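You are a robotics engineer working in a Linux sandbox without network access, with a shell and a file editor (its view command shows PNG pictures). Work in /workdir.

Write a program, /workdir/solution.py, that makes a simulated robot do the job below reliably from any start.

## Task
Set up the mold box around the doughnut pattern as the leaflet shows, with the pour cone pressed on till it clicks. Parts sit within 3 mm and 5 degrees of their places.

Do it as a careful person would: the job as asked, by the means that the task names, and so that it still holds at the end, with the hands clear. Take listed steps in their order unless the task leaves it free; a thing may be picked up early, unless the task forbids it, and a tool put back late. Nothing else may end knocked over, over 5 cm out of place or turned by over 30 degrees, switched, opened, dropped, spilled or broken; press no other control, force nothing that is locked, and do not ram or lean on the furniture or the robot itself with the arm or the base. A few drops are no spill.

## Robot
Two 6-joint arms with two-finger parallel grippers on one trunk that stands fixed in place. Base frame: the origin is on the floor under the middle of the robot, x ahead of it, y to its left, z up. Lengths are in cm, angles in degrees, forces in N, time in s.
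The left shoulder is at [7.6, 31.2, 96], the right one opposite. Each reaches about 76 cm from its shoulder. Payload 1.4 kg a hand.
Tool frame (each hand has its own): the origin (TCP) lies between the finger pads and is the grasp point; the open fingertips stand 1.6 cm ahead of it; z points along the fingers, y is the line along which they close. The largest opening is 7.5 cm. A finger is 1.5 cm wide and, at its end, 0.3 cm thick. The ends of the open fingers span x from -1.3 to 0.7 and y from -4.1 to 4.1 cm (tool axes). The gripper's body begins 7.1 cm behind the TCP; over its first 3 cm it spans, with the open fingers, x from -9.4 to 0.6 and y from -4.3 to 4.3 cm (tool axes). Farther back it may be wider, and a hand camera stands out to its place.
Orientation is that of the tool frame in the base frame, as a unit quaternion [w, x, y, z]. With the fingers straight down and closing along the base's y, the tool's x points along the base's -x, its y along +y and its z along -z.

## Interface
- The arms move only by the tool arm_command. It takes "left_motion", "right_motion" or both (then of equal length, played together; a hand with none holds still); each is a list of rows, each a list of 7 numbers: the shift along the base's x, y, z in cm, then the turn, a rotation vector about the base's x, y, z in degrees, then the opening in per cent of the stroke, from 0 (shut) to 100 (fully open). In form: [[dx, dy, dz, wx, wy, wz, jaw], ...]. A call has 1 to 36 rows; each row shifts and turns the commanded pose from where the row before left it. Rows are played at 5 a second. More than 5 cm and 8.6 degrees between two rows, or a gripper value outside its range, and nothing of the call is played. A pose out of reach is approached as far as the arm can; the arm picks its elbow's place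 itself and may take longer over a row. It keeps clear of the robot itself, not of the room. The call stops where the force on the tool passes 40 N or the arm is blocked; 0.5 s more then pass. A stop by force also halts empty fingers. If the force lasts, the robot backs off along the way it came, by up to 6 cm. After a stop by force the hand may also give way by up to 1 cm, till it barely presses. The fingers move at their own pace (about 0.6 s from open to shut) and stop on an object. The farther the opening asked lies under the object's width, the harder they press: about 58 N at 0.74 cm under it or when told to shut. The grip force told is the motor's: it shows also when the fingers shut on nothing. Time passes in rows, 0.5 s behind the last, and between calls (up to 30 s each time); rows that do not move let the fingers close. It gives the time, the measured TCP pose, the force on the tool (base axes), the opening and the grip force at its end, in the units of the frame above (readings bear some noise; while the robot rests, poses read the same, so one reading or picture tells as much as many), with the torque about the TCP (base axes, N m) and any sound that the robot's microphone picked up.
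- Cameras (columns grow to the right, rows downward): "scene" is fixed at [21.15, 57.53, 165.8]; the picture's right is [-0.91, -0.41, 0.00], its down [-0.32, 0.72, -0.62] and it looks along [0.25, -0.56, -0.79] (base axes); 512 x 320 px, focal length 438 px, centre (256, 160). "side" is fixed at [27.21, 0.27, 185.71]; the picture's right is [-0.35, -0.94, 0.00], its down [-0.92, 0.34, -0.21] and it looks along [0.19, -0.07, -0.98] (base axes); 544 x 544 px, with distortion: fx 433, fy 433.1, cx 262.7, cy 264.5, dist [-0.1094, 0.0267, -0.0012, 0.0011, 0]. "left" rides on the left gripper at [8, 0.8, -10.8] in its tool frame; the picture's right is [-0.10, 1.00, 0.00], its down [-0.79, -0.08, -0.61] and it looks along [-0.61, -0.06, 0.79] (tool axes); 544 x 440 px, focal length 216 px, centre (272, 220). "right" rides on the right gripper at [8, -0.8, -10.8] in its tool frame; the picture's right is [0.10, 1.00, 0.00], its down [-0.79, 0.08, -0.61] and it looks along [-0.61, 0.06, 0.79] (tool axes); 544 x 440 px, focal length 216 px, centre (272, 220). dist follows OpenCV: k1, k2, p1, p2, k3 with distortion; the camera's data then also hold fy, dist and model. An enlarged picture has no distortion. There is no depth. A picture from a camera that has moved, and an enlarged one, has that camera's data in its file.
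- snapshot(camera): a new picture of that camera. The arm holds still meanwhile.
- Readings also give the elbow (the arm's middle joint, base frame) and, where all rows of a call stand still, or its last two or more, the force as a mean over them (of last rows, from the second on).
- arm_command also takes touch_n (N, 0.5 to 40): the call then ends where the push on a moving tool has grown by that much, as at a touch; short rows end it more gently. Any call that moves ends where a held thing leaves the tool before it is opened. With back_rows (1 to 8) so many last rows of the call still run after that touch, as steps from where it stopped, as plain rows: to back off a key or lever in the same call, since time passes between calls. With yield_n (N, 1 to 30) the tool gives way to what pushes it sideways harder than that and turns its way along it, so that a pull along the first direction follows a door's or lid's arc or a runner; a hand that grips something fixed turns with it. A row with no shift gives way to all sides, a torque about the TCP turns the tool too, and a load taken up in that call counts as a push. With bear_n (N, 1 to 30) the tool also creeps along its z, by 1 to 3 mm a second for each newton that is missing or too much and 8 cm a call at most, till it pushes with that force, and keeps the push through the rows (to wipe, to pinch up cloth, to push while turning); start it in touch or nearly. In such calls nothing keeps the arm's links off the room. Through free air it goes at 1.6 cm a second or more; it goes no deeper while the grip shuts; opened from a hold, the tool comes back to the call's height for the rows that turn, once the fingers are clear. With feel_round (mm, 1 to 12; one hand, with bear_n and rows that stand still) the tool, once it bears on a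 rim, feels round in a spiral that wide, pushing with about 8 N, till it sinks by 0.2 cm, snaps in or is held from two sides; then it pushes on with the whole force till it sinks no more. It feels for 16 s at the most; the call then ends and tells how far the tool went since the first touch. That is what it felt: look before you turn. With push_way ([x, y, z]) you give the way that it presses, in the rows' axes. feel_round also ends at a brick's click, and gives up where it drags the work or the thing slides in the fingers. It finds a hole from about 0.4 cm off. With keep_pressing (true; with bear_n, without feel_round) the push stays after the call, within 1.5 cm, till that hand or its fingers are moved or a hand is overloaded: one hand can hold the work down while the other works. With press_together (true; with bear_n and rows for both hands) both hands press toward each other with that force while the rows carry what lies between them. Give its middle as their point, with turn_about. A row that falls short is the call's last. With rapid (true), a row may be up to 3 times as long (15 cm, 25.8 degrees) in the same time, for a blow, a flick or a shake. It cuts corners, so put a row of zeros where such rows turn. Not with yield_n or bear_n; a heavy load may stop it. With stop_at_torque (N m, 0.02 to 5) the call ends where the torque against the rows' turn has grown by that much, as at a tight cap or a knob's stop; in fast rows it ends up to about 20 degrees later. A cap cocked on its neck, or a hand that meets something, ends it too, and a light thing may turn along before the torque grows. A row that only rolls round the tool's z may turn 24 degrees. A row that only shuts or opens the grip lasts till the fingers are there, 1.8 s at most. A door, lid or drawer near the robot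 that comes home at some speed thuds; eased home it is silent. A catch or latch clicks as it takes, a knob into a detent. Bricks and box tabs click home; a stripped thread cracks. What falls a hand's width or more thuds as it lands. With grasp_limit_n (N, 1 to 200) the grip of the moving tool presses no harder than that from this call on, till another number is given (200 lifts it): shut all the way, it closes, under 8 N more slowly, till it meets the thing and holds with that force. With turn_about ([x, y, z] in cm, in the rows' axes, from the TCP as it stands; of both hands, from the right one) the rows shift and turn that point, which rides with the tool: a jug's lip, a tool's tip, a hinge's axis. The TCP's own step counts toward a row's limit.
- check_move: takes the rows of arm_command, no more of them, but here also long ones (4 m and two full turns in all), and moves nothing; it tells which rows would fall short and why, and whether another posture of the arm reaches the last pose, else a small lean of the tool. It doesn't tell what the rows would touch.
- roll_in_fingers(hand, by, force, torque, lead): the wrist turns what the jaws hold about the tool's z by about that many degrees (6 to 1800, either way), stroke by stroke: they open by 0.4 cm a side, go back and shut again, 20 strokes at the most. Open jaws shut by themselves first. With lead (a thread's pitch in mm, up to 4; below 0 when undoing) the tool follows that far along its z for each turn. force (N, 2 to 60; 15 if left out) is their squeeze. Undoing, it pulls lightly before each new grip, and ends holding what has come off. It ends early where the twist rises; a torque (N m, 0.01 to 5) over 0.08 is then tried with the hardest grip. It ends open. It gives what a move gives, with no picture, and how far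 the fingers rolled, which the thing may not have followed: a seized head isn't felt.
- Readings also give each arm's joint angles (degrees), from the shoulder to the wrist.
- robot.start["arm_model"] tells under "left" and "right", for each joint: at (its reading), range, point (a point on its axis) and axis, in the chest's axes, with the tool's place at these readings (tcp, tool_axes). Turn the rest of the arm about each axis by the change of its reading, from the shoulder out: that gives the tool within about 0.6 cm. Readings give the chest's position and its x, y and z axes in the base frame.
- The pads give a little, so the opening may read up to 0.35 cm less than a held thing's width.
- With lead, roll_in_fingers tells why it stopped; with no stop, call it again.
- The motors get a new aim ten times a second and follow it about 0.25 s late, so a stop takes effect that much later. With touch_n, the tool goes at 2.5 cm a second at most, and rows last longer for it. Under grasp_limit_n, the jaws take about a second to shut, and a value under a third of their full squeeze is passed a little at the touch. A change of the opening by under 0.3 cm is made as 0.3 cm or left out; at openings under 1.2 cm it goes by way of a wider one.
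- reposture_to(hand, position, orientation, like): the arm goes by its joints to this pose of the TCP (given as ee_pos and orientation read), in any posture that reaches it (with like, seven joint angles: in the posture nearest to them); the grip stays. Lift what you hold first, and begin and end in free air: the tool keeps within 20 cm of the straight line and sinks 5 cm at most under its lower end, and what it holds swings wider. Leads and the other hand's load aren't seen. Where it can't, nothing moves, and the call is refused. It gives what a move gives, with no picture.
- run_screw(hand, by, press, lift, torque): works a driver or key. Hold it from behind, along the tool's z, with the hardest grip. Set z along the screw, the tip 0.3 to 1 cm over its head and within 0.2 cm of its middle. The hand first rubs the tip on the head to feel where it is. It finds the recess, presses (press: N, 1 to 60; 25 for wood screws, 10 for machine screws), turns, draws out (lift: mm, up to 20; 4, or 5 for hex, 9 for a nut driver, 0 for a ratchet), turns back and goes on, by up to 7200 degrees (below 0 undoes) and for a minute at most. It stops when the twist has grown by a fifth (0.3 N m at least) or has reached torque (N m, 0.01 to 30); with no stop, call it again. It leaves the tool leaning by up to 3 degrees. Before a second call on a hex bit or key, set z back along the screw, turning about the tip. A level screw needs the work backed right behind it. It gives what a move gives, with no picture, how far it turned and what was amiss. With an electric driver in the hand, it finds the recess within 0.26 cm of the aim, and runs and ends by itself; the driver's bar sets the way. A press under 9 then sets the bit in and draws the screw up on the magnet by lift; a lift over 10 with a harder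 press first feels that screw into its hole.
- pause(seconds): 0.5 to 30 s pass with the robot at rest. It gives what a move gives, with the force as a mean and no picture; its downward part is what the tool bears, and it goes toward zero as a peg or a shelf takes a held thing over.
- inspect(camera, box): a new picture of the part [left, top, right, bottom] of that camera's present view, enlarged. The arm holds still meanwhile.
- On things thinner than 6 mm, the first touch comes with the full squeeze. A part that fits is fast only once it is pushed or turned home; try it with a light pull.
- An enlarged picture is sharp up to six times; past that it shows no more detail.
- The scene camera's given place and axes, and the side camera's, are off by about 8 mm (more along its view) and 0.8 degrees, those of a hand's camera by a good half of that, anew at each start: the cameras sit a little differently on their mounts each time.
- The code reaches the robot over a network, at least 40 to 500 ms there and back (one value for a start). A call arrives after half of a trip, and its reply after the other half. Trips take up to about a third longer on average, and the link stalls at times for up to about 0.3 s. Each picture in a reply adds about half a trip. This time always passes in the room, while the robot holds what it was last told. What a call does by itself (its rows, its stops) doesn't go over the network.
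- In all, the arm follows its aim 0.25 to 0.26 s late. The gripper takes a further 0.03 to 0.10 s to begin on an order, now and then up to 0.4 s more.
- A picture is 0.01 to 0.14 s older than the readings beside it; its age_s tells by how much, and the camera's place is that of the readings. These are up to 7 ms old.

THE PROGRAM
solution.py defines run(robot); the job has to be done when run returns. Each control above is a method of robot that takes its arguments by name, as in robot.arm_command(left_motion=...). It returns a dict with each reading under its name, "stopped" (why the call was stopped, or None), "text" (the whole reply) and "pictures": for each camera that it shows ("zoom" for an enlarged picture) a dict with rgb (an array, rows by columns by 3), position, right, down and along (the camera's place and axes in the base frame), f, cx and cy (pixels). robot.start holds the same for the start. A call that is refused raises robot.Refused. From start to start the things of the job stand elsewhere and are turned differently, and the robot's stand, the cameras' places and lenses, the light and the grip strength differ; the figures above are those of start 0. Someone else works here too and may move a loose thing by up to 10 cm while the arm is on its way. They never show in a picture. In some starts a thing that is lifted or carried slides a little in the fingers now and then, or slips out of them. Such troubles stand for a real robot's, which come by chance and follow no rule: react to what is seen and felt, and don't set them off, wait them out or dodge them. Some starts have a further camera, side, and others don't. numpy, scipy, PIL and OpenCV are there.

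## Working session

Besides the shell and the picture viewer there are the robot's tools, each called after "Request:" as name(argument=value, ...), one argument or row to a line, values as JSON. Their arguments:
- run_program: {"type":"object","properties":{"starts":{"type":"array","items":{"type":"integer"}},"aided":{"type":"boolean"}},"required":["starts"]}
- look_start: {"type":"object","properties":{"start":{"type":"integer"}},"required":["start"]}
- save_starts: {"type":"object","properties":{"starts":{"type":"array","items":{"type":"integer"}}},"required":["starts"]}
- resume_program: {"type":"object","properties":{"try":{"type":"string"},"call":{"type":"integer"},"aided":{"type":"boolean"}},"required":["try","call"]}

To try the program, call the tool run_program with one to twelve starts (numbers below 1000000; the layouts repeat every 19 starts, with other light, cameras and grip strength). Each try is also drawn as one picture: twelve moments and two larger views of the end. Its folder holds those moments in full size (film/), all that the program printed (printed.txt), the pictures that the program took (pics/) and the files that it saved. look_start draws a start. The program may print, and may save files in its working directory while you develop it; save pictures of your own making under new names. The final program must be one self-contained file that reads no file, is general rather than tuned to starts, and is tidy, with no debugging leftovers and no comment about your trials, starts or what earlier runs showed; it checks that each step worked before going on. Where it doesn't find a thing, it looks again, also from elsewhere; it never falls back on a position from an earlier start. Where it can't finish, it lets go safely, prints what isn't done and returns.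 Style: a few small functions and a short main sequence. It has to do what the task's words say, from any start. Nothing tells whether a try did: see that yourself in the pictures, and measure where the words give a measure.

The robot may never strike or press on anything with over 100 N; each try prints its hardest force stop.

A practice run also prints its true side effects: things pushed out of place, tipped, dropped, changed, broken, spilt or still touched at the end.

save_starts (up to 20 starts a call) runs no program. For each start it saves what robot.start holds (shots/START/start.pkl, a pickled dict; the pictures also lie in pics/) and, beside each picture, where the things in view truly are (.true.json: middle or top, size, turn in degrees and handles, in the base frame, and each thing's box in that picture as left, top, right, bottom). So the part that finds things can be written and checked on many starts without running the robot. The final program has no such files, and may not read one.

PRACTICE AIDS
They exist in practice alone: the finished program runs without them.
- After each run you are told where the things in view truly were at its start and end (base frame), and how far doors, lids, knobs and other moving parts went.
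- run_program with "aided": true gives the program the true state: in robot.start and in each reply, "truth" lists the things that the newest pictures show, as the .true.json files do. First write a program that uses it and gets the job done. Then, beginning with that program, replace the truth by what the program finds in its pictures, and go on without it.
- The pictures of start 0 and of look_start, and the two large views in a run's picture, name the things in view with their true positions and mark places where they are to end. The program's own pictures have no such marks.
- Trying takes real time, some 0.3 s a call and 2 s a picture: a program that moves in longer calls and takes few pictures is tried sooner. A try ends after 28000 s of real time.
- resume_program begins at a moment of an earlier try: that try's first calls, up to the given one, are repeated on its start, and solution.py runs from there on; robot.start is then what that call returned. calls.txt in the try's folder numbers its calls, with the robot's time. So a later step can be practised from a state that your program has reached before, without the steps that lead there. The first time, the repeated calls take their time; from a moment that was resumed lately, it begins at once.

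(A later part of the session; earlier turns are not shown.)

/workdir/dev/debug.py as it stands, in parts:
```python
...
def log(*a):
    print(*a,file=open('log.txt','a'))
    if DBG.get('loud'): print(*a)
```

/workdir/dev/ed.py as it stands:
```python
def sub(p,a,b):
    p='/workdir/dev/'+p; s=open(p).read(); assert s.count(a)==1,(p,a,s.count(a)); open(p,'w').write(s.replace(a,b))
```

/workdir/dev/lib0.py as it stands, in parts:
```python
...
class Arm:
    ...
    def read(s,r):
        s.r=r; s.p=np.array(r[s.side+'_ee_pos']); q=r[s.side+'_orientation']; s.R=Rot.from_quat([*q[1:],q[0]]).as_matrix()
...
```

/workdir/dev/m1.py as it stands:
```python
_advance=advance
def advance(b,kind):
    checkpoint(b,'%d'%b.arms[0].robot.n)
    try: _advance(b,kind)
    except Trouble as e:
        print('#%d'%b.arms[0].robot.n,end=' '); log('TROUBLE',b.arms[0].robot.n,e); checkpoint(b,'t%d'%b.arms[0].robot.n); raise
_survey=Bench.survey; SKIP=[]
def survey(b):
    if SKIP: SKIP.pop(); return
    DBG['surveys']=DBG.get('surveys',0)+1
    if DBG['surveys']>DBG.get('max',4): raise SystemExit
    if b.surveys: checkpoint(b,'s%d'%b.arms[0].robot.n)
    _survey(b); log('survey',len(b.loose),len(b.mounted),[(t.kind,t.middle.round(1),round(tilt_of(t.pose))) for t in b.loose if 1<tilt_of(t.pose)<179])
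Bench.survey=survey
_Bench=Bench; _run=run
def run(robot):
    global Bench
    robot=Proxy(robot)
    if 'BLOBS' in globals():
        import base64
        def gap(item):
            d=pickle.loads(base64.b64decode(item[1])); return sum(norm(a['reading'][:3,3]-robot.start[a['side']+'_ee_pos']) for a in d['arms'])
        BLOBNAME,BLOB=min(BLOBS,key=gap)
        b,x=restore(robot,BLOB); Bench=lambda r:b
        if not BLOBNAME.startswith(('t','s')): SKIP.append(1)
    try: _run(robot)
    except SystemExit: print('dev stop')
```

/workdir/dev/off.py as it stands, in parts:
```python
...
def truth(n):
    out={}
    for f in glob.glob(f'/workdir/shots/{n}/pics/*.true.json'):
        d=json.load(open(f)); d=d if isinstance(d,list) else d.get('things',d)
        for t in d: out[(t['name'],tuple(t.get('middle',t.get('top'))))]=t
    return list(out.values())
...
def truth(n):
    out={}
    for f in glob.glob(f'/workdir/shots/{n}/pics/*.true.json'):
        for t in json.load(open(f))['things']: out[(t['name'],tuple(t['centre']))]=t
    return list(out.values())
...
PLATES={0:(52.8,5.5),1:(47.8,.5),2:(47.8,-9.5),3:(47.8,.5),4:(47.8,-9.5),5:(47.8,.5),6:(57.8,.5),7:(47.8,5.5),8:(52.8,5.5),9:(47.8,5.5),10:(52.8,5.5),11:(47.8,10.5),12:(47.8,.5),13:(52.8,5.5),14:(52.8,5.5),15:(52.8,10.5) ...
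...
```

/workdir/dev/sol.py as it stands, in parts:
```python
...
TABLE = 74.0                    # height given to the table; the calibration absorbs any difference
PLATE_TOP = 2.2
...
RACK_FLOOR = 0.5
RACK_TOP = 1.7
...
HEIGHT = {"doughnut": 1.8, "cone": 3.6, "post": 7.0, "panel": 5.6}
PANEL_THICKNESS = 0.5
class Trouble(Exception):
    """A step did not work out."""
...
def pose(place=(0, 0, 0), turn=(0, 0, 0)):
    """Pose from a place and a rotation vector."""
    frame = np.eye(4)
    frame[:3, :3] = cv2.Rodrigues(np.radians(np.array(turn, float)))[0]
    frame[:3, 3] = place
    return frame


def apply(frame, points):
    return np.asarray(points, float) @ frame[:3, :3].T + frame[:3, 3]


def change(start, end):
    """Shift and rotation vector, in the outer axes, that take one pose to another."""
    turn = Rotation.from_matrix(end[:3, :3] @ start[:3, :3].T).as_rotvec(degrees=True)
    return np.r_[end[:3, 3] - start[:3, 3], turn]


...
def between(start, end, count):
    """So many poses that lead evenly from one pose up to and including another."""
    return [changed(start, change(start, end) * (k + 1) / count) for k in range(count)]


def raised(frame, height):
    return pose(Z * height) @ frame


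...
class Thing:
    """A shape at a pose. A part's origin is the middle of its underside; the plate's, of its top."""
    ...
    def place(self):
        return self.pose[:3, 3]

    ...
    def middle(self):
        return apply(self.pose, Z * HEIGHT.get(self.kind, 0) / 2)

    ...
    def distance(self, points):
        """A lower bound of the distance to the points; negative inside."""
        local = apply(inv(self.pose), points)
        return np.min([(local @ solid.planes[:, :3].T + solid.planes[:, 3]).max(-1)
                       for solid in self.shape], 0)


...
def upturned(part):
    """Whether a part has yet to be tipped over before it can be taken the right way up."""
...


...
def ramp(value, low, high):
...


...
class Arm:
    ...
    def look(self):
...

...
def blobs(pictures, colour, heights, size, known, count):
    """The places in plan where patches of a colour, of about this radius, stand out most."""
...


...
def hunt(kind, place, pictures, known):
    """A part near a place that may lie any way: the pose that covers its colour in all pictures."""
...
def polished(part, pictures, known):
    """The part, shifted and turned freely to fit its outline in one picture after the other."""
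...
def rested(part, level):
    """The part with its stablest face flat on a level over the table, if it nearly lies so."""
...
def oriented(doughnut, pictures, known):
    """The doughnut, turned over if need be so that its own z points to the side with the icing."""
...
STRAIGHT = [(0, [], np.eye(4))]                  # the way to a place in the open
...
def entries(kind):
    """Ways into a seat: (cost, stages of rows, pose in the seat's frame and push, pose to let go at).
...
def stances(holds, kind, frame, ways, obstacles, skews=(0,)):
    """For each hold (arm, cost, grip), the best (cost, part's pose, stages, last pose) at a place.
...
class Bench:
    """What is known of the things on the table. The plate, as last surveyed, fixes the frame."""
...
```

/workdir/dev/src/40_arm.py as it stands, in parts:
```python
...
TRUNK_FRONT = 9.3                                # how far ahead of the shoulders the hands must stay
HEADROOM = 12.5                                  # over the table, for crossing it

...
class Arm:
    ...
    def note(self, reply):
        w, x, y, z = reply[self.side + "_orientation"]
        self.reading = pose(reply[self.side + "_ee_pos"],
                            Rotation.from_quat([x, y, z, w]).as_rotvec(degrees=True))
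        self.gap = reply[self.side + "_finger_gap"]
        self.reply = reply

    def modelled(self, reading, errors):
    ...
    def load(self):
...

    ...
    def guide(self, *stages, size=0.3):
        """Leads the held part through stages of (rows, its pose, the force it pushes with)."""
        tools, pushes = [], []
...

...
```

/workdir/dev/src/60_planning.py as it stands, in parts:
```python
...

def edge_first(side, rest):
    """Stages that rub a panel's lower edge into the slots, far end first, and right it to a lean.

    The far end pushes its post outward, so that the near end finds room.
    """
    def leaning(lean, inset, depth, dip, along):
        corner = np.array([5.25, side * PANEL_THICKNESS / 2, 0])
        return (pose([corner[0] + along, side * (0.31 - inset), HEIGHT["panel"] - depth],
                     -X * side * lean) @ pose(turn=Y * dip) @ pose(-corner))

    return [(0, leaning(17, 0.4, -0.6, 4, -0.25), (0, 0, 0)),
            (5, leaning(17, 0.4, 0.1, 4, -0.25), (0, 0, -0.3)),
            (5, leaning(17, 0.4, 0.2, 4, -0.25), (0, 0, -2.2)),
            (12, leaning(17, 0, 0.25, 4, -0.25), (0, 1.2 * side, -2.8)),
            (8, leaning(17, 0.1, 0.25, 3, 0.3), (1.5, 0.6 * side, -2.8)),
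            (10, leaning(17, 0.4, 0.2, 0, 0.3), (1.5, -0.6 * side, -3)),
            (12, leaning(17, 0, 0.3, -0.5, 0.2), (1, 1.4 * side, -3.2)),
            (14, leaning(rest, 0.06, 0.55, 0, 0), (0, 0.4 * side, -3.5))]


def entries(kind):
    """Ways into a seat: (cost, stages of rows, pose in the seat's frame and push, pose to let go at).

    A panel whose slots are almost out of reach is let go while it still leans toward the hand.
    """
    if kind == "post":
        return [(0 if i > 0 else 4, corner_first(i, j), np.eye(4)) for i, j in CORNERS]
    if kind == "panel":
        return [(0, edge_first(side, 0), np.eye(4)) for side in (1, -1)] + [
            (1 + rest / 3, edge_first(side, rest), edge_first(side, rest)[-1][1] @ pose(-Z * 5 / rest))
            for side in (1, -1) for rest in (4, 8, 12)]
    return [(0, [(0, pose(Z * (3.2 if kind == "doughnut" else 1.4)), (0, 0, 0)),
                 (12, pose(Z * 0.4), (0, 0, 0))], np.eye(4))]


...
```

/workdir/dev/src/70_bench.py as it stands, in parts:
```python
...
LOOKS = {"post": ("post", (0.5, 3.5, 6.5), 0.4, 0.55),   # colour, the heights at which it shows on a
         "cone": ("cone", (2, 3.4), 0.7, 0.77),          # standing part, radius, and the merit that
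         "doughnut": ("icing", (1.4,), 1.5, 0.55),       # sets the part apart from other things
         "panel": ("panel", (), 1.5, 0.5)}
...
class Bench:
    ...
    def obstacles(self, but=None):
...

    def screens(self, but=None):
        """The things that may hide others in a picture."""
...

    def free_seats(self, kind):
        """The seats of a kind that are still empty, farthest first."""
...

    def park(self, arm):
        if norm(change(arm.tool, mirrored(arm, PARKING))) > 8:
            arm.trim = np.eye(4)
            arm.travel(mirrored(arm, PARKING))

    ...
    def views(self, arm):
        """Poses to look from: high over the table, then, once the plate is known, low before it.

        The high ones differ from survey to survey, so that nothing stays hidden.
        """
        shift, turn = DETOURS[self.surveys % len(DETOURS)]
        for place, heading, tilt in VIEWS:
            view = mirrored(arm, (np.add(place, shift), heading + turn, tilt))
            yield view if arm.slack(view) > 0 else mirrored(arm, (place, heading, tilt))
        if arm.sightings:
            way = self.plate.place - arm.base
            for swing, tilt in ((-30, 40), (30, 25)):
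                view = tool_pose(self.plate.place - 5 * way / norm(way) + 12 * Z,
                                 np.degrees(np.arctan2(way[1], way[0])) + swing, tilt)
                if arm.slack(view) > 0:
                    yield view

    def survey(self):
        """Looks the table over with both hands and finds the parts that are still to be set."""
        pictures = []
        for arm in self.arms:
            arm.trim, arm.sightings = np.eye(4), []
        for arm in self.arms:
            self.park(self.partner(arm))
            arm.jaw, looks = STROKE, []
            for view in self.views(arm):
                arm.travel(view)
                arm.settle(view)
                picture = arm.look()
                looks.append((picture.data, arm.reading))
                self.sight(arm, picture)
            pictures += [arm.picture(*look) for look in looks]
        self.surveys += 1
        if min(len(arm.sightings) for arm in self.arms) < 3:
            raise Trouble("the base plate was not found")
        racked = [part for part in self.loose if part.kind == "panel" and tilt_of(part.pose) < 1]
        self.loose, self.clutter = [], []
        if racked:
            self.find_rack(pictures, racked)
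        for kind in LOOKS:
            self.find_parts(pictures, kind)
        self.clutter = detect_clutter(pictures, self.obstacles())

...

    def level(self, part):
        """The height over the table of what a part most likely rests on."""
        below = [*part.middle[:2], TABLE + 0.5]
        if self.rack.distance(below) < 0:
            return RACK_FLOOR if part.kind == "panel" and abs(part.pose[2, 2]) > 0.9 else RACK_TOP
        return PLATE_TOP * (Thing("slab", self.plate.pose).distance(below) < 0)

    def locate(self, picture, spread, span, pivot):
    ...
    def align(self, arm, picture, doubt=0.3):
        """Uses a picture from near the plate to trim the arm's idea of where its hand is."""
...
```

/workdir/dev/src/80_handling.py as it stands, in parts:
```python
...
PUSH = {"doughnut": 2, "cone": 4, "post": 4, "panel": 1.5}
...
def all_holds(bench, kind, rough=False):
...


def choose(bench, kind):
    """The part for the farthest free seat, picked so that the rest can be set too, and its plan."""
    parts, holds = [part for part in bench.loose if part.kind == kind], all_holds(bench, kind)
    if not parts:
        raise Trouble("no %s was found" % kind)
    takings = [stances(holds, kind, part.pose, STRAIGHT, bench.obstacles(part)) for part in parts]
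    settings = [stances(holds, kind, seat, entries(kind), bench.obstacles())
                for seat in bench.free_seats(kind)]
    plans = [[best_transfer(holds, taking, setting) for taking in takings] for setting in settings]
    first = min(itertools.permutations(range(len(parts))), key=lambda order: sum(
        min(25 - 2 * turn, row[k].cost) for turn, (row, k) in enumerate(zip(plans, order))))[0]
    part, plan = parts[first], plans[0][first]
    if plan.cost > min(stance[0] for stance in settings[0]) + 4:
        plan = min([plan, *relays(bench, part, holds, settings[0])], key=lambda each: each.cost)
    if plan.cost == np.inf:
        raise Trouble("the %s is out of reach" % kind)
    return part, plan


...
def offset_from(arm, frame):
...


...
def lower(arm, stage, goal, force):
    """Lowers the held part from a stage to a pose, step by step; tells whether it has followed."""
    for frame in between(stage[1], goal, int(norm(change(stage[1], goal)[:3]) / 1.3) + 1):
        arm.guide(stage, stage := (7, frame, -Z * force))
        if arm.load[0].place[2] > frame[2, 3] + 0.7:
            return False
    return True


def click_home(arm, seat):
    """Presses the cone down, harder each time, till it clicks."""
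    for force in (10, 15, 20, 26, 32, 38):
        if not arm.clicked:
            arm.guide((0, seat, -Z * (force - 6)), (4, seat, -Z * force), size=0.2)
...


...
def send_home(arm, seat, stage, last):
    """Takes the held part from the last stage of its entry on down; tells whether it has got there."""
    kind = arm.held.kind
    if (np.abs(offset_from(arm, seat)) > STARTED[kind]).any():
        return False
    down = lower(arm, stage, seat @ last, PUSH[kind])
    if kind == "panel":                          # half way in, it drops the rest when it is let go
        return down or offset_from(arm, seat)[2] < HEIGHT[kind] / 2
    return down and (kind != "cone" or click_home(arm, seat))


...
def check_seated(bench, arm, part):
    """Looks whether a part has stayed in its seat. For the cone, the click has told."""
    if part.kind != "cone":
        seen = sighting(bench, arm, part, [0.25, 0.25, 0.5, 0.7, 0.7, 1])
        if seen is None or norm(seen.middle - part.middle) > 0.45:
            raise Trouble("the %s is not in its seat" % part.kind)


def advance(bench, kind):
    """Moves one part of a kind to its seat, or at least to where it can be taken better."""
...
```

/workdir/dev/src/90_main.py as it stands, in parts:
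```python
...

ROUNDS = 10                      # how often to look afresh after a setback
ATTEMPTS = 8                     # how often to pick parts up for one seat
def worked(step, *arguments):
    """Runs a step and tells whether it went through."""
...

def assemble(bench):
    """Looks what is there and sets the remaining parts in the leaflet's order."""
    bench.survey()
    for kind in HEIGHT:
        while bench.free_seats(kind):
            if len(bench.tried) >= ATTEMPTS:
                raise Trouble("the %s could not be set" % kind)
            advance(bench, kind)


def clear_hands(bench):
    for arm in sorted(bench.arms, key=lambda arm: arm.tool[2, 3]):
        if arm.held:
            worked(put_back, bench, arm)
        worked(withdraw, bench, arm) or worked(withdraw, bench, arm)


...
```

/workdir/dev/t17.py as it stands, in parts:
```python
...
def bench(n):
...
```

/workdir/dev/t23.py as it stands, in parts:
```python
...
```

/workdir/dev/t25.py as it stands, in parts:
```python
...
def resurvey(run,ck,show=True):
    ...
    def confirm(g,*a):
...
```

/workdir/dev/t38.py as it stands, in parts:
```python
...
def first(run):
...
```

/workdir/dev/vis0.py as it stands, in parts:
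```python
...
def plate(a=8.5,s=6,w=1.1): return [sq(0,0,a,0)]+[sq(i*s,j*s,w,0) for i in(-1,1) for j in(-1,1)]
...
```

View /workdir/pics/a.png

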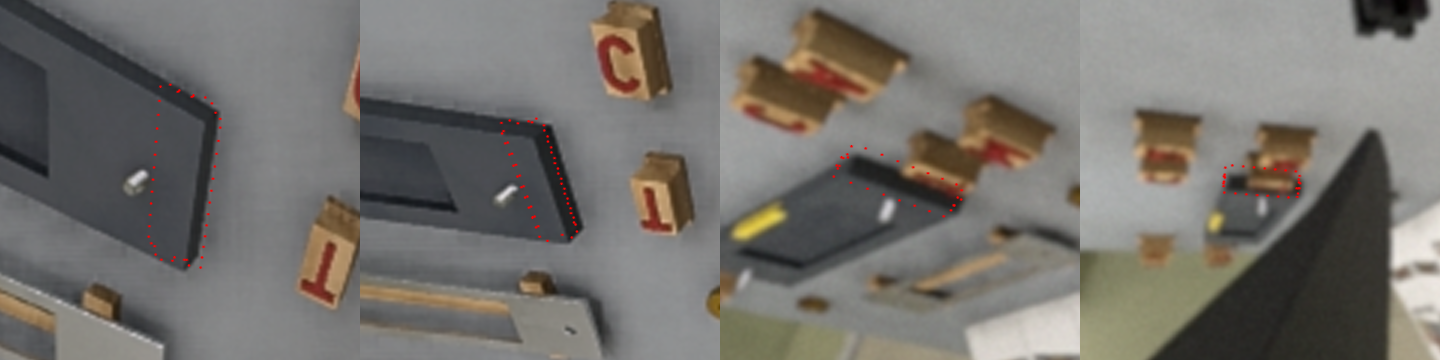

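```bash
cd /workdir/dev; python3 - <<'E'
from off import *
D=[]
for n in range(19):
    try: T=truth(n)
    except Exception as e: print(n,e); continue
    d=[norm(np.array(t['centre'][:2])-PLATES[n]) for t in T if t['name'] in('doughnut pattern','pour cone','corner post','mold panel')]
    D.append(round(max(d)))
print(D)
E
python3 - <<'E'
from ed import sub
s=open('src/60_planning.py').read()
a=s.index('def edge_first'); b=s.index('def entries')
s=s[:a]+'''def edge_first(side, rest):
    """Stages that rub one lower edge of a panel into the slots, then right it to a lean of rest."""
    def leaning(lean, inset, depth):
        return pose([0, side * (0.31 - inset), HEIGHT["panel"] - depth],
                    -X * side * lean) @ pose(-Y * side * PANEL_THICKNESS / 2)

    return [(0, leaning(17, 0.4, -0.6), (0, 0, 0)),
            (5, leaning(17, 0.4, 0.1), (0, 0, -0.3)),
            (5, leaning(17, 0.4, 0.2), (0, 0, -2.2)),
            (12, leaning(17, 0, 0.2), (0, 1.2 * side, -2.8)),
            (8, leaning(17, 0.4, 0.2), (0, -0.6 * side, -3)),
            (12, leaning(17, 0, 0.3), (0, 1.4 * side, -3.2)),
            (14, leaning(rest, 0.06, 0.55), (0, 0.4 * side, -3.5))]


'''+s[b:]
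open('src/60_planning.py','w').write(s)
sub('src/80_handling.py','''    """Lowers the held part from a stage to a pose, step by step; tells whether it has followed."""
    for frame in between(stage[1], goal, int(norm(change(stage[1], goal)[:3]) / 1.3) + 1):
        arm.guide(stage, stage := (7, frame, -Z * force))
        if arm.load[0].place[2] > frame[2, 3] + 0.7:
            return False
    return True
''','''    """Lowers the held part from a stage to a pose, step by step; tells whether it has followed.

    A part that is caught on its way either holds the hand back or swings against a rising force.
    """
    frames = between(stage[1], goal, int(norm(change(stage[1], goal)[:3]) / 1.3) + 1)
    for frame in frames:
        arm.guide(stage, stage := (7, frame, -Z * force))
        lag = arm.load[0].place[2] - frame[2, 3]
        if lag > 0.7 or frame is not frames[-1] and arm.force[2] > force + 2.5:
            return False
    return True
''')
sub('src/80_handling.py','''    down = lower(arm, stage, seat @ last, PUSH[kind])
    if kind == "panel":                          # half way in, it drops the rest when it is let go
        return down or offset_from(arm, seat)[2] < HEIGHT[kind] / 2
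    return down and (kind != "cone" or click_home(arm, seat))
''','''    if not lower(arm, stage, seat @ last, PUSH[kind]):
        return False
    return click_home(arm, seat) if kind == "cone" else offset_from(arm, seat @ last)[2] < 0.5
''')
sub('src/40_arm.py','''        self.gap = reply[self.side + "_finger_gap"]
''','''        self.gap = reply[self.side + "_finger_gap"]
        self.force = reply[self.side + "_ft_force"]
''')
sub('src/40_arm.py','HEADROOM = 12.5 ','HEADROOM = 13.5 ')
sub('src/70_bench.py','norm(way) + 12 * Z','norm(way) + 13 * Z')
E
grep -n "letgo" ../runs/0[4-6]*/log.txt -B8 | grep -A8 " L[0-9]" | grep -E "panel|letgo|entered" | cut -c9-120 | head -50
```

```text
[32, 34, 32, 35, 31, 31, 27, 35, 36, 29, 35, 37, 26, 31, 39, 35, 31, 30, 31]
044_start76/log.txt-72-#469 panel l5.5 t55 a0 h-21>-88 [54. 25.]>[58.  6.] L4
044_start76/log.txt-77-  entered [-0.52 -0.12  4.51] True
044_start76/log.txt:78:  letgo z 79.85
044_start76/log.txt-80-#500 panel l0.7 t30 a0 h-21>2 [55. 28.]>[52.  0.]
044_start78/log.txt-56-#250 panel l5.1 t50 a-4 h-30>-90 [52. 10.]>[53. -8.] L4
044_start78/log.txt-61-  entered [-0.38 -0.16  4.36] True
044_start78/log.txt:62:  letgo z 79.66
044_start78/log.txt-64-#282 panel l0.6 t25 a0 h-30>-0 [55. 16.]>[47. -2.]
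044_start82/log.txt-58-#289 panel r8.4 t55 a-4 h38>96 [49. 18.]>[64.  2.] L12
044_start82/log.txt-63-  entered [-0.08  0.15  4.78] True
044_start82/log.txt:64:  letgo z 81.00
044_start82/log.txt-66-#318 panel r1.2 t45 a0 h38>6 [51. 15.]>[59. -5.]
051_start84/log.txt-35-#572 panel r8.0 t90 a-0 h-27>86 [42. 17.]>[48.  4.] L4
051_start84/log.txt-40-  entered [0.04 0.02 4.39] True
051_start84/log.txt:41:  letgo z 79.79
051_start84/log.txt-46-#687 panel l3.6 t25 a-1 h-90>-93 [48.  4.]>[47.  4.]
061_start101/log.txt-50-#256 panel r8.4 t55 a-4 h38>95 [50. 18.]>[65.  2.] L12
061_start101/log.txt-55-  entered [-0.19  0.18  4.73] True
061_start101/log.txt:56:  letgo z 80.94
061_start101/log.txt-58-#287 panel r1.2 t45 a0 h38>5 [52. 15.]>[60. -5.]
061_start93/log.txt-52-#249 panel r6.3 t55 a-4 h29>91 [51. 26.]>[58.  7.] L4
061_start93/log.txt-57-  entered [-0.51  0.11  4.3 ] True
061_start93/log.txt:58:  letgo z 79.43
061_start94/log.txt-65-#373 panel r8.5 t55 a0 h8>91 [55. 12.]>[ 65. -11.] L12
061_start94/log.txt-70-  entered [-0.12  0.28  4.8 ] True
061_start94/log.txt:71:  letgo z 80.93
061_start94/log.txt-73-#409 panel r1.7 t45 a0 h8>1 [55.  8.]>[ 59. -17.]
061_start95/log.txt-54-#273 panel l5.2 t55 a0 h-21>-88 [54. 26.]>[58.  7.] L4
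061_start95/log.txt-59-  entered [-0.27  0.    4.59] True
061_start95/log.txt:60:  letgo z 79.80
061_start95/log.txt-62-#303 panel l0.7 t30 a0 h-21>2 [55. 29.]>[52.  1.]
061_start96/log.txt-100-#596 panel l5.4 t60 a0 h1>3 [47.  7.]>[49.  7.] L8
061_start96/log.txt-105-  entered [0.01 0.31 5.17] True
061_start96/log.txt:106:  letgo z 81.24
061_start97/log.txt-58-#253 panel l5.1 t50 a-4 h-31>-91 [51. 10.]>[52. -8.] L4
061_start97/log.txt-63-  entered [ 0.17 -0.2   5.35] False
061_start97/log.txt-65-  entered [-0.31 -0.11  4.6 ] True
061_start97/log.txt:66:  letgo z 79.55
```

```bash
cd /workdir/dev; python3 - <<'E'
from ed import sub
sub('src/80_handling.py','''        lag = arm.load[0].place[2] - frame[2, 3]
        if lag > 0.7 or frame is not frames[-1] and arm.force[2] > force + 2.5:
            return False
''','''        resisted = frame is not frames[-1] and arm.force[2] > force + 2.5
        if resisted or arm.load[0].place[2] > frame[2, 3] + 0.7:
            return False
''')
sub('src/80_handling.py','''        if seen is None or norm(seen.middle - part.middle) > 0.45:
            raise Trouble("the %s is not in its seat" % part.kind)
''','''        clear = seen and (seen.support > 0.72 or part.kind == "doughnut")
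        if not clear or norm(seen.middle - part.middle) > 0.4:
            raise Trouble("the %s was not seen in its seat" % part.kind)
''')
sub('src/80_handling.py','''    """The part for the farthest free seat, picked so that the rest can be set too, and its plan."""
    parts, holds = [part for part in bench.loose if part.kind == kind], all_holds(bench, kind)
    if not parts:
        raise Trouble("no %s was found" % kind)
    takings = [stances(holds, kind, part.pose, STRAIGHT, bench.obstacles(part)) for part in parts]
    settings = [stances(holds, kind, seat, entries(kind), bench.obstacles())
                for seat in bench.free_seats(kind)]
''','''    """The part for the farthest free seat, picked so that the rest can be set too, and its plan.

    A part that has come to rest on the plate is in the way, so it goes first.
    """
    parts, holds = [part for part in bench.loose if part.kind == kind], all_holds(bench, kind)
    if not parts:
        raise Trouble("no %s was found" % kind)
    stray = next((part for part in parts if bench.on_plate(part)), None)
    parts = [stray] if stray else parts
    takings = [stances(holds, kind, part.pose, STRAIGHT, bench.obstacles(part)) for part in parts]
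    settings = [stances(holds, kind, seat, entries(kind), bench.obstacles(stray))
                for seat in bench.free_seats(kind)]
''')
sub('src/80_handling.py','''    picture = arm.look()
    bench.align(arm, picture)
    hiding =''','''    picture = arm.look()
    if not bench.align(arm, picture) and bench.on_plate(part) and not bench.align(arm, picture, 0.9):
        return None
    hiding =''')
sub('src/70_bench.py','''    def level(self, part):
        """The height over the table of what a part most likely rests on."""
        below = [*part.middle[:2], TABLE + 0.5]
        if self.rack.distance(below) < 0:
            return RACK_FLOOR if part.kind == "panel" and abs(part.pose[2, 2]) > 0.9 else RACK_TOP
        return PLATE_TOP * (Thing("slab", self.plate.pose).distance(below) < 0)
''','''    def on_plate(self, part):
        return Thing("slab", self.plate.pose).distance([*part.middle[:2], TABLE + 0.5]) < 0

    def level(self, part):
        """The height over the table of what a part most likely rests on."""
        if self.rack.distance([*part.middle[:2], TABLE + 0.5]) < 0:
            return RACK_FLOOR if part.kind == "panel" and abs(part.pose[2, 2]) > 0.9 else RACK_TOP
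        return PLATE_TOP * self.on_plate(part)
''')
E
grep -n "def find_parts" -A36 src/70_bench.py | head -5; grep -c "align sighting" ../runs/0[4-6]*/log.txt | tr '\n' ' ' | cut -c1-200; grep -B1 "  seated" ../runs/0[4-6]*/log.txt | grep "align sighting" | cut -c9-80
```

```text
147:    def find_parts(self, pictures, kind):
148-        """Finds the parts of a kind that are not accounted for, standing or fallen."""
149-        missing = len(self.free_seats(kind)) - sum(part.kind == kind for part in self.loose)
150-        if missing <= 0:
151-            return
../runs/040_start50/log.txt:0 ../runs/041_start55/log.txt:0 ../runs/043_start57/log.txt:0 ../runs/043_start61/log.txt:6 ../runs/043_start63/log.txt:1 ../runs/043_start64/log.txt:9 ../runs/043_start66/
051_start84/log.txt-    align sighting 0.3 False
051_start84/log.txt-    align sighting 0.3 False
061_start96/log.txt-    align sighting 0.3 False
061_start97/log.txt-    align sighting 0.3 False
```

```bash
cd /workdir/dev; python3 - <<'E'
s=open('src/70_bench.py').read()
a=s.index('    def find_parts'); b=s.index('    def on_plate')
s=s[:a]+'''    def candidates(self, pictures, kind, missing):
        """What may be parts of a kind, as (merit, part): standing ones, and if need be fallen ones."""
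        colour, heights, size, _ = LOOKS[kind]
        known, rated = self.screens(), []
        if kind != "panel":
            rated += [confirm(Thing(kind, pose([x, y, TABLE])), pictures, known, 0.5 + size / 4,
                              (0, 30, 60) if kind == "post" else (0,))
                      for x, y in blobs(pictures, colour, heights, size, known, 3 * missing + 2)]
            rated = [(merit, part) for merit, part in rated if self.level(part) == 0]
        if sum(merit > 0.75 for merit, _ in rated) < missing or kind == "cone":
            rated += [confirm(Thing(kind, raised(seat, lift)), pictures, known, 0.3)
                      for seat in self.free_seats(kind)
                      for lift in (np.arange(0, 5.5, 0.7) if kind == "panel" else (0,))]
            places = [(x, y, TABLE + height) for height in (1, 3.2)
                      for x, y in blobs(pictures, kind, (height,), size + 0.4, known, missing + 3)]
            places += [apply(seat, Z * 1.3 * HEIGHT[kind]) for seat in self.free_seats(kind)]
            guesses = [hunt(kind, np.array(place), pictures, known) for place in places]
            guesses += [polished(guess, pictures, known) for guess in guesses]
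            guesses = [rested(guess, self.level(guess)) for guess in guesses] \\
                + [guess for guess in guesses if kind == "post" and self.on_plate(guess)]
            rated += [confirm(guess, pictures, known) for guess in guesses]
        if kind == "doughnut":                   # with no icing in view, it looks much like wood
            rated = [(merit, oriented(part, pictures, known)) for merit, part in rated]
            rated = [(merit - 0.3 * upturned(part), part) for merit, part in rated]
        return [(merit - 0.3 * ramp(norm(part.middle - self.plate.place), 45, 60), part)
                for merit, part in rated]

    def find_parts(self, pictures, kind):
        """Finds the parts of a kind that are not accounted for; some may turn out to be seated."""
        missing = len(self.free_seats(kind)) - sum(part.kind == kind for part in self.loose)
        rated = self.candidates(pictures, kind, missing) if missing > 0 else []
        for merit, part in sorted(rated, key=lambda pair: -pair[0]):
            new = all(other.distance(part.middle) > 0.6
                      for other in self.loose + self.mounted if other.kind == kind)
            if merit > LOOKS[kind][3] and missing and new:
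                upright = kind != "cone" and abs(part.pose[2, 2]) > 0.98 and not upturned(part)
                homes = [Thing(kind, seat) for seat in self.free_seats(kind)]
                homes = [home for home in homes if upright and norm(home.middle - part.middle) < 0.5]
                self.mounted += homes
                self.loose += [] if homes else [part]
                missing -= 1

'''+s[b:]
open('src/70_bench.py','w').write(s)
E
./build.sh debug.py m2.py m1.py; V=1 OMP_NUM_THREADS=1 python3 t25.py 061_start103:s265 2>&1 | grep -v panels | tail -8 | cut -c1-250; ls ../runs/061_start9[679]/ck_s* ../runs/061_start10[02]/ck_s*
```

```text
    post [47.1 -1.2 79.7] 180 0.55
    post [47.1 -1.2 79.4] 8 0.88
    post [47.1 -1.2 79.4] 8 0.78
    post [47.1 -1.2 79.3] 173 0.87
    post [47.1 -1.2 79.2] 7 0.87
    post [47.1 -1.2 79.2] 7 0.86
    post [47.1 -1.2 79.2] 173 0.84
061_start103 31s [52.98  4.3  76.2 ] -3 [8, 8] 5 5 [('post', array([-6.1, -5.6,  3.2]), 8, array([0.13, 0.03, 0.99]))]
../runs/061_start100/ck_s283.pkl
../runs/061_start100/ck_s390.pkl
../runs/061_start100/ck_s515.pkl
../runs/061_start102/ck_s508.pkl
../runs/061_start102/ck_s96.pkl
../runs/061_start96/ck_s239.pkl
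../runs/061_start96/ck_s513.pkl
../runs/061_start97/ck_s339.pkl
../runs/061_start97/ck_s409.pkl
../runs/061_start97/ck_s481.pkl
../runs/061_start99/ck_s325.pkl
../runs/061_start99/ck_s584.pkl
../runs/061_start99/ck_s747.pkl
```

```bash
cd /workdir/dev; cat > t45.py <<'E'
from t25 import *
def fr(s,pictures,panels=None):
    print('   mounted',' '.join('%s %.2f'%(p.kind[:3],sol.confirm(p,pictures,s.screens(p),0.3)[0]) for p in s.mounted))
_fp0=sol.Bench.find_parts
def fp0(s,pics,kind):
    if kind=='post': fr(s,pics)
    _fp0(s,pics,kind)
sol.Bench.find_parts=fp0
for a in sys.argv[1:]:
    try: resurvey(*a.split(':'))
    except Exception as e: print(a,'ERR',repr(e)[:100])
E
(OMP_NUM_THREADS=1 python3 t45.py 061_start99:s325 061_start99:s584 061_start99:s747 061_start102:s508 > /tmp/a.txt 2>&1 &
OMP_NUM_THREADS=1 python3 t45.py 061_start96:s513 061_start97:s339 061_start100:s283 061_start100:s515 > /tmp/b.txt 2>&1; wait); cut -c1-220 /tmp/a.txt /tmp/b.txt; grep -v "align" ../runs/061_start99/log.txt | grep -B4 -A2 TROUBLE | cut -c1-150
```

```text
   mounted dou 0.89 con 0.99 pos 0.47 pos 0.67 pos 0.52 pos 0.74 pan 0.89
061_start99 34s [48.22 -9.81 76.2 ] 0 [8, 8] 2 8 []
   mounted dou 0.92 con 0.97 pos 0.66 pos 0.58 pos 0.59 pos 0.69 pan 0.92 pan 0.89 pan 0.88
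061_start99 12s [48.2  -9.83 76.2 ] 0 [8, 8] 1 9 []
   mounted dou 0.83 con 0.96 pos 0.63 pos 0.62 pos 0.45 pos 0.68 pan 0.83 pan 0.86 pan 0.89
061_start99 18s [48.29 -9.88 76.2 ] 0 [8, 8] 0 10 []
   mounted dou 0.58 con 0.85 pos 0.63 pos 0.59 pos 0.47 pos 0.55 pan 0.93 pan 0.71 pan 0.97
061_start102 23s [47.16  5.14 76.2 ] -1 [8, 8] 1 9 [('panel', array([-6. ,  0.6,  5.7]), 45, array([ 0.06, -0.7 ,  0.71]))]
   mounted dou 0.73 con 0.73 pos 0.56 pos 0.61 pos 0.59 pos 0.62 pan 0.89 pan 0.98
061_start96 33s [48.99  0.84 76.2 ] 3 [8, 8] 2 8 [('panel', array([-0.9,  6.2,  5.1]), 39, array([ 0.62, -0.07,  0.78]))]
061_start97:s339 ERR Trouble('the base plate was not found')
   mounted dou 0.95 con 0.97 pos 0.50 pos 0.51 pos 0.75 pos 0.74
061_start100 32s [49.95 -1.67 76.2 ] 3 [8, 8] 4 6 [('panel', array([5.6, 0.2, 4.1]), 178, array([ 0.03, -0.03, -1.  ]))]
   mounted dou 0.95 con 0.96 pos 0.49 pos 0.53 pos 0.74 pos 0.75
061_start100 35s [50.1  -1.85 76.2 ] 3 [8, 8] 4 6 [('panel', array([5.9, 0.1, 4.3]), 177, array([ 0.03, -0.05, -1.  ]))]
  entered [-0.07  0.55  5.17] False
  entered [-0.48  0.28  4.43] True
  letgo z 76.29
  seated None
TROUBLE 324 the panel is not in its seat
survey 2 8 []
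#400 panel l0.5 t25 a0 h-16>0 [55. 10.]>[48. -4.]
--
  entered [ 0.15 -0.66  5.14] False
  entered [0.52 0.15 5.6 ] False
  entered [ 0.23 -0.49  5.23] False
  entered [ 0.02 -0.49  5.2 ] True
TROUBLE 567 the panel did not go in
  letgo z 74.87
survey 1 9 []
--
  entered [ 0.06 -0.39  5.11] True
  entered [-0.05  0.02  4.95] True
  letgo z 76.54
  seated None
TROUBLE 746 the panel is not in its seat
survey 0 10 []
```

```bash
cd /workdir/dev; python3 - <<'E'
from ed import sub
sub('src/80_handling.py','''        clear = seen and (seen.support > 0.72 or part.kind == "doughnut")
''','''        clear = seen and (part.kind != "panel" or seen.support > 0.72)
''')
sub('src/70_bench.py','''        self.loose, self.clutter = [], []
        if racked:''','''        self.loose, self.clutter = [], []
        self.mounted = [part for part in self.mounted if part.kind != "panel"
                        or confirm(part, pictures, self.screens(part), 0.3)[0] > 0.6]
        if racked:''')
sub('src/70_bench.py','''        """Looks the table over with both hands and finds the parts that are still to be set."""''',
'''        """Looks the table over with both hands: which parts are still to be set, and where they are."""''')
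sub('src/70_bench.py','''    def park(self, arm):''','''    def wanting(self):
        """The kinds of the parts that are still to be set, in the leaflet's order."""
        return [kind for kind in HEIGHT for _ in self.free_seats(kind)]

    def park(self, arm):''')
s=open('src/90_main.py').read()
a=s.index('def assemble'); b=s.index('def clear_hands'); c=s.index('def run')
s=s[:a]+'''def assemble(bench):
    while bench.wanting() and len(bench.tried) < ATTEMPTS:
        advance(bench, bench.wanting()[0])


'''+s[b:c]+'''def run(robot):
    bench = Bench(robot)
    for _ in range(ROUNDS):
        surveyed = worked(bench.survey)
        if not bench.wanting() or len(bench.tried) >= ATTEMPTS:
            break
        if surveyed:
            worked(assemble, bench)
        clear_hands(bench)
    clear_hands(bench)
    left = ", ".join(bench.wanting())
    print("Not done. Still to be set: %s." % left if left else "The mold box is set up.")
'''
s=s.replace('ROUNDS = 10                      # how often to look afresh after a setback','ROUNDS = 10                      # how often to look afresh, after a setback or to check the result')
open('src/90_main.py','w').write(s)
sub('m1.py',"DBG.get('max',4)","DBG.get('max',6)")
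sub('m1.py',"    _survey(b); log(","    _survey(b); log('  merits',MERITS); MERITS.clear(); log(")
open('m1.py','a').write('''
MERITS=[]; _confirm=confirm
def confirm(g,*a):
    import sys
    r=_confirm(g,*a)
    if 'survey' in (sys._getframe(1).f_code.co_name,sys._getframe(2).f_code.co_name) and sys._getframe(1).f_code.co_name not in('find_rack','find_parts'): MERITS.append(round(float(r[0]),2))
    return r
''')
E
cat stats.py; ./build.sh debug.py m2.py m1.py; python3 --version; OMP_NUM_THREADS=1 python3 t25.py 061_start99:s747 | cut -c1-200
```

```text
import sys,re,glob,collections
ent=collections.defaultdict(list); sup=collections.defaultdict(list)
for d in sorted(sum([glob.glob('/workdir/runs/'+a+'*') for a in sys.argv[1:]],[])):
    try: L=open(d+'/log.txt').read().split('\n')
    except: continue
    kind=None;n=0;head=''
    def flush():
        if kind and n: ent[kind].append(n)
        if n>1: print(d[-11:],head,'entries',n)
    for l in L:
        if l.startswith('#'): flush(); kind=l.split()[1]; n=0; head=l
        elif 'entered' in l: n+=1
        elif 'seated' in l or 'seen' in l:
            m=re.search(r"'([\d.]+)'",l); sup[(kind,l.split()[0])].append(float(m.group(1)) if m else 0)
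        elif 'TROUBLE' in l: print(d[-11:],'   ',l)
    flush()
for k,v in ent.items(): print(k,collections.Counter(v))
for k,v in sup.items(): print(k,len(v),sorted(v)[:8])
Python 3.13.15
061_start99 19s [48.29 -9.88 76.2 ] 0 [8, 8] 0 10 []
```

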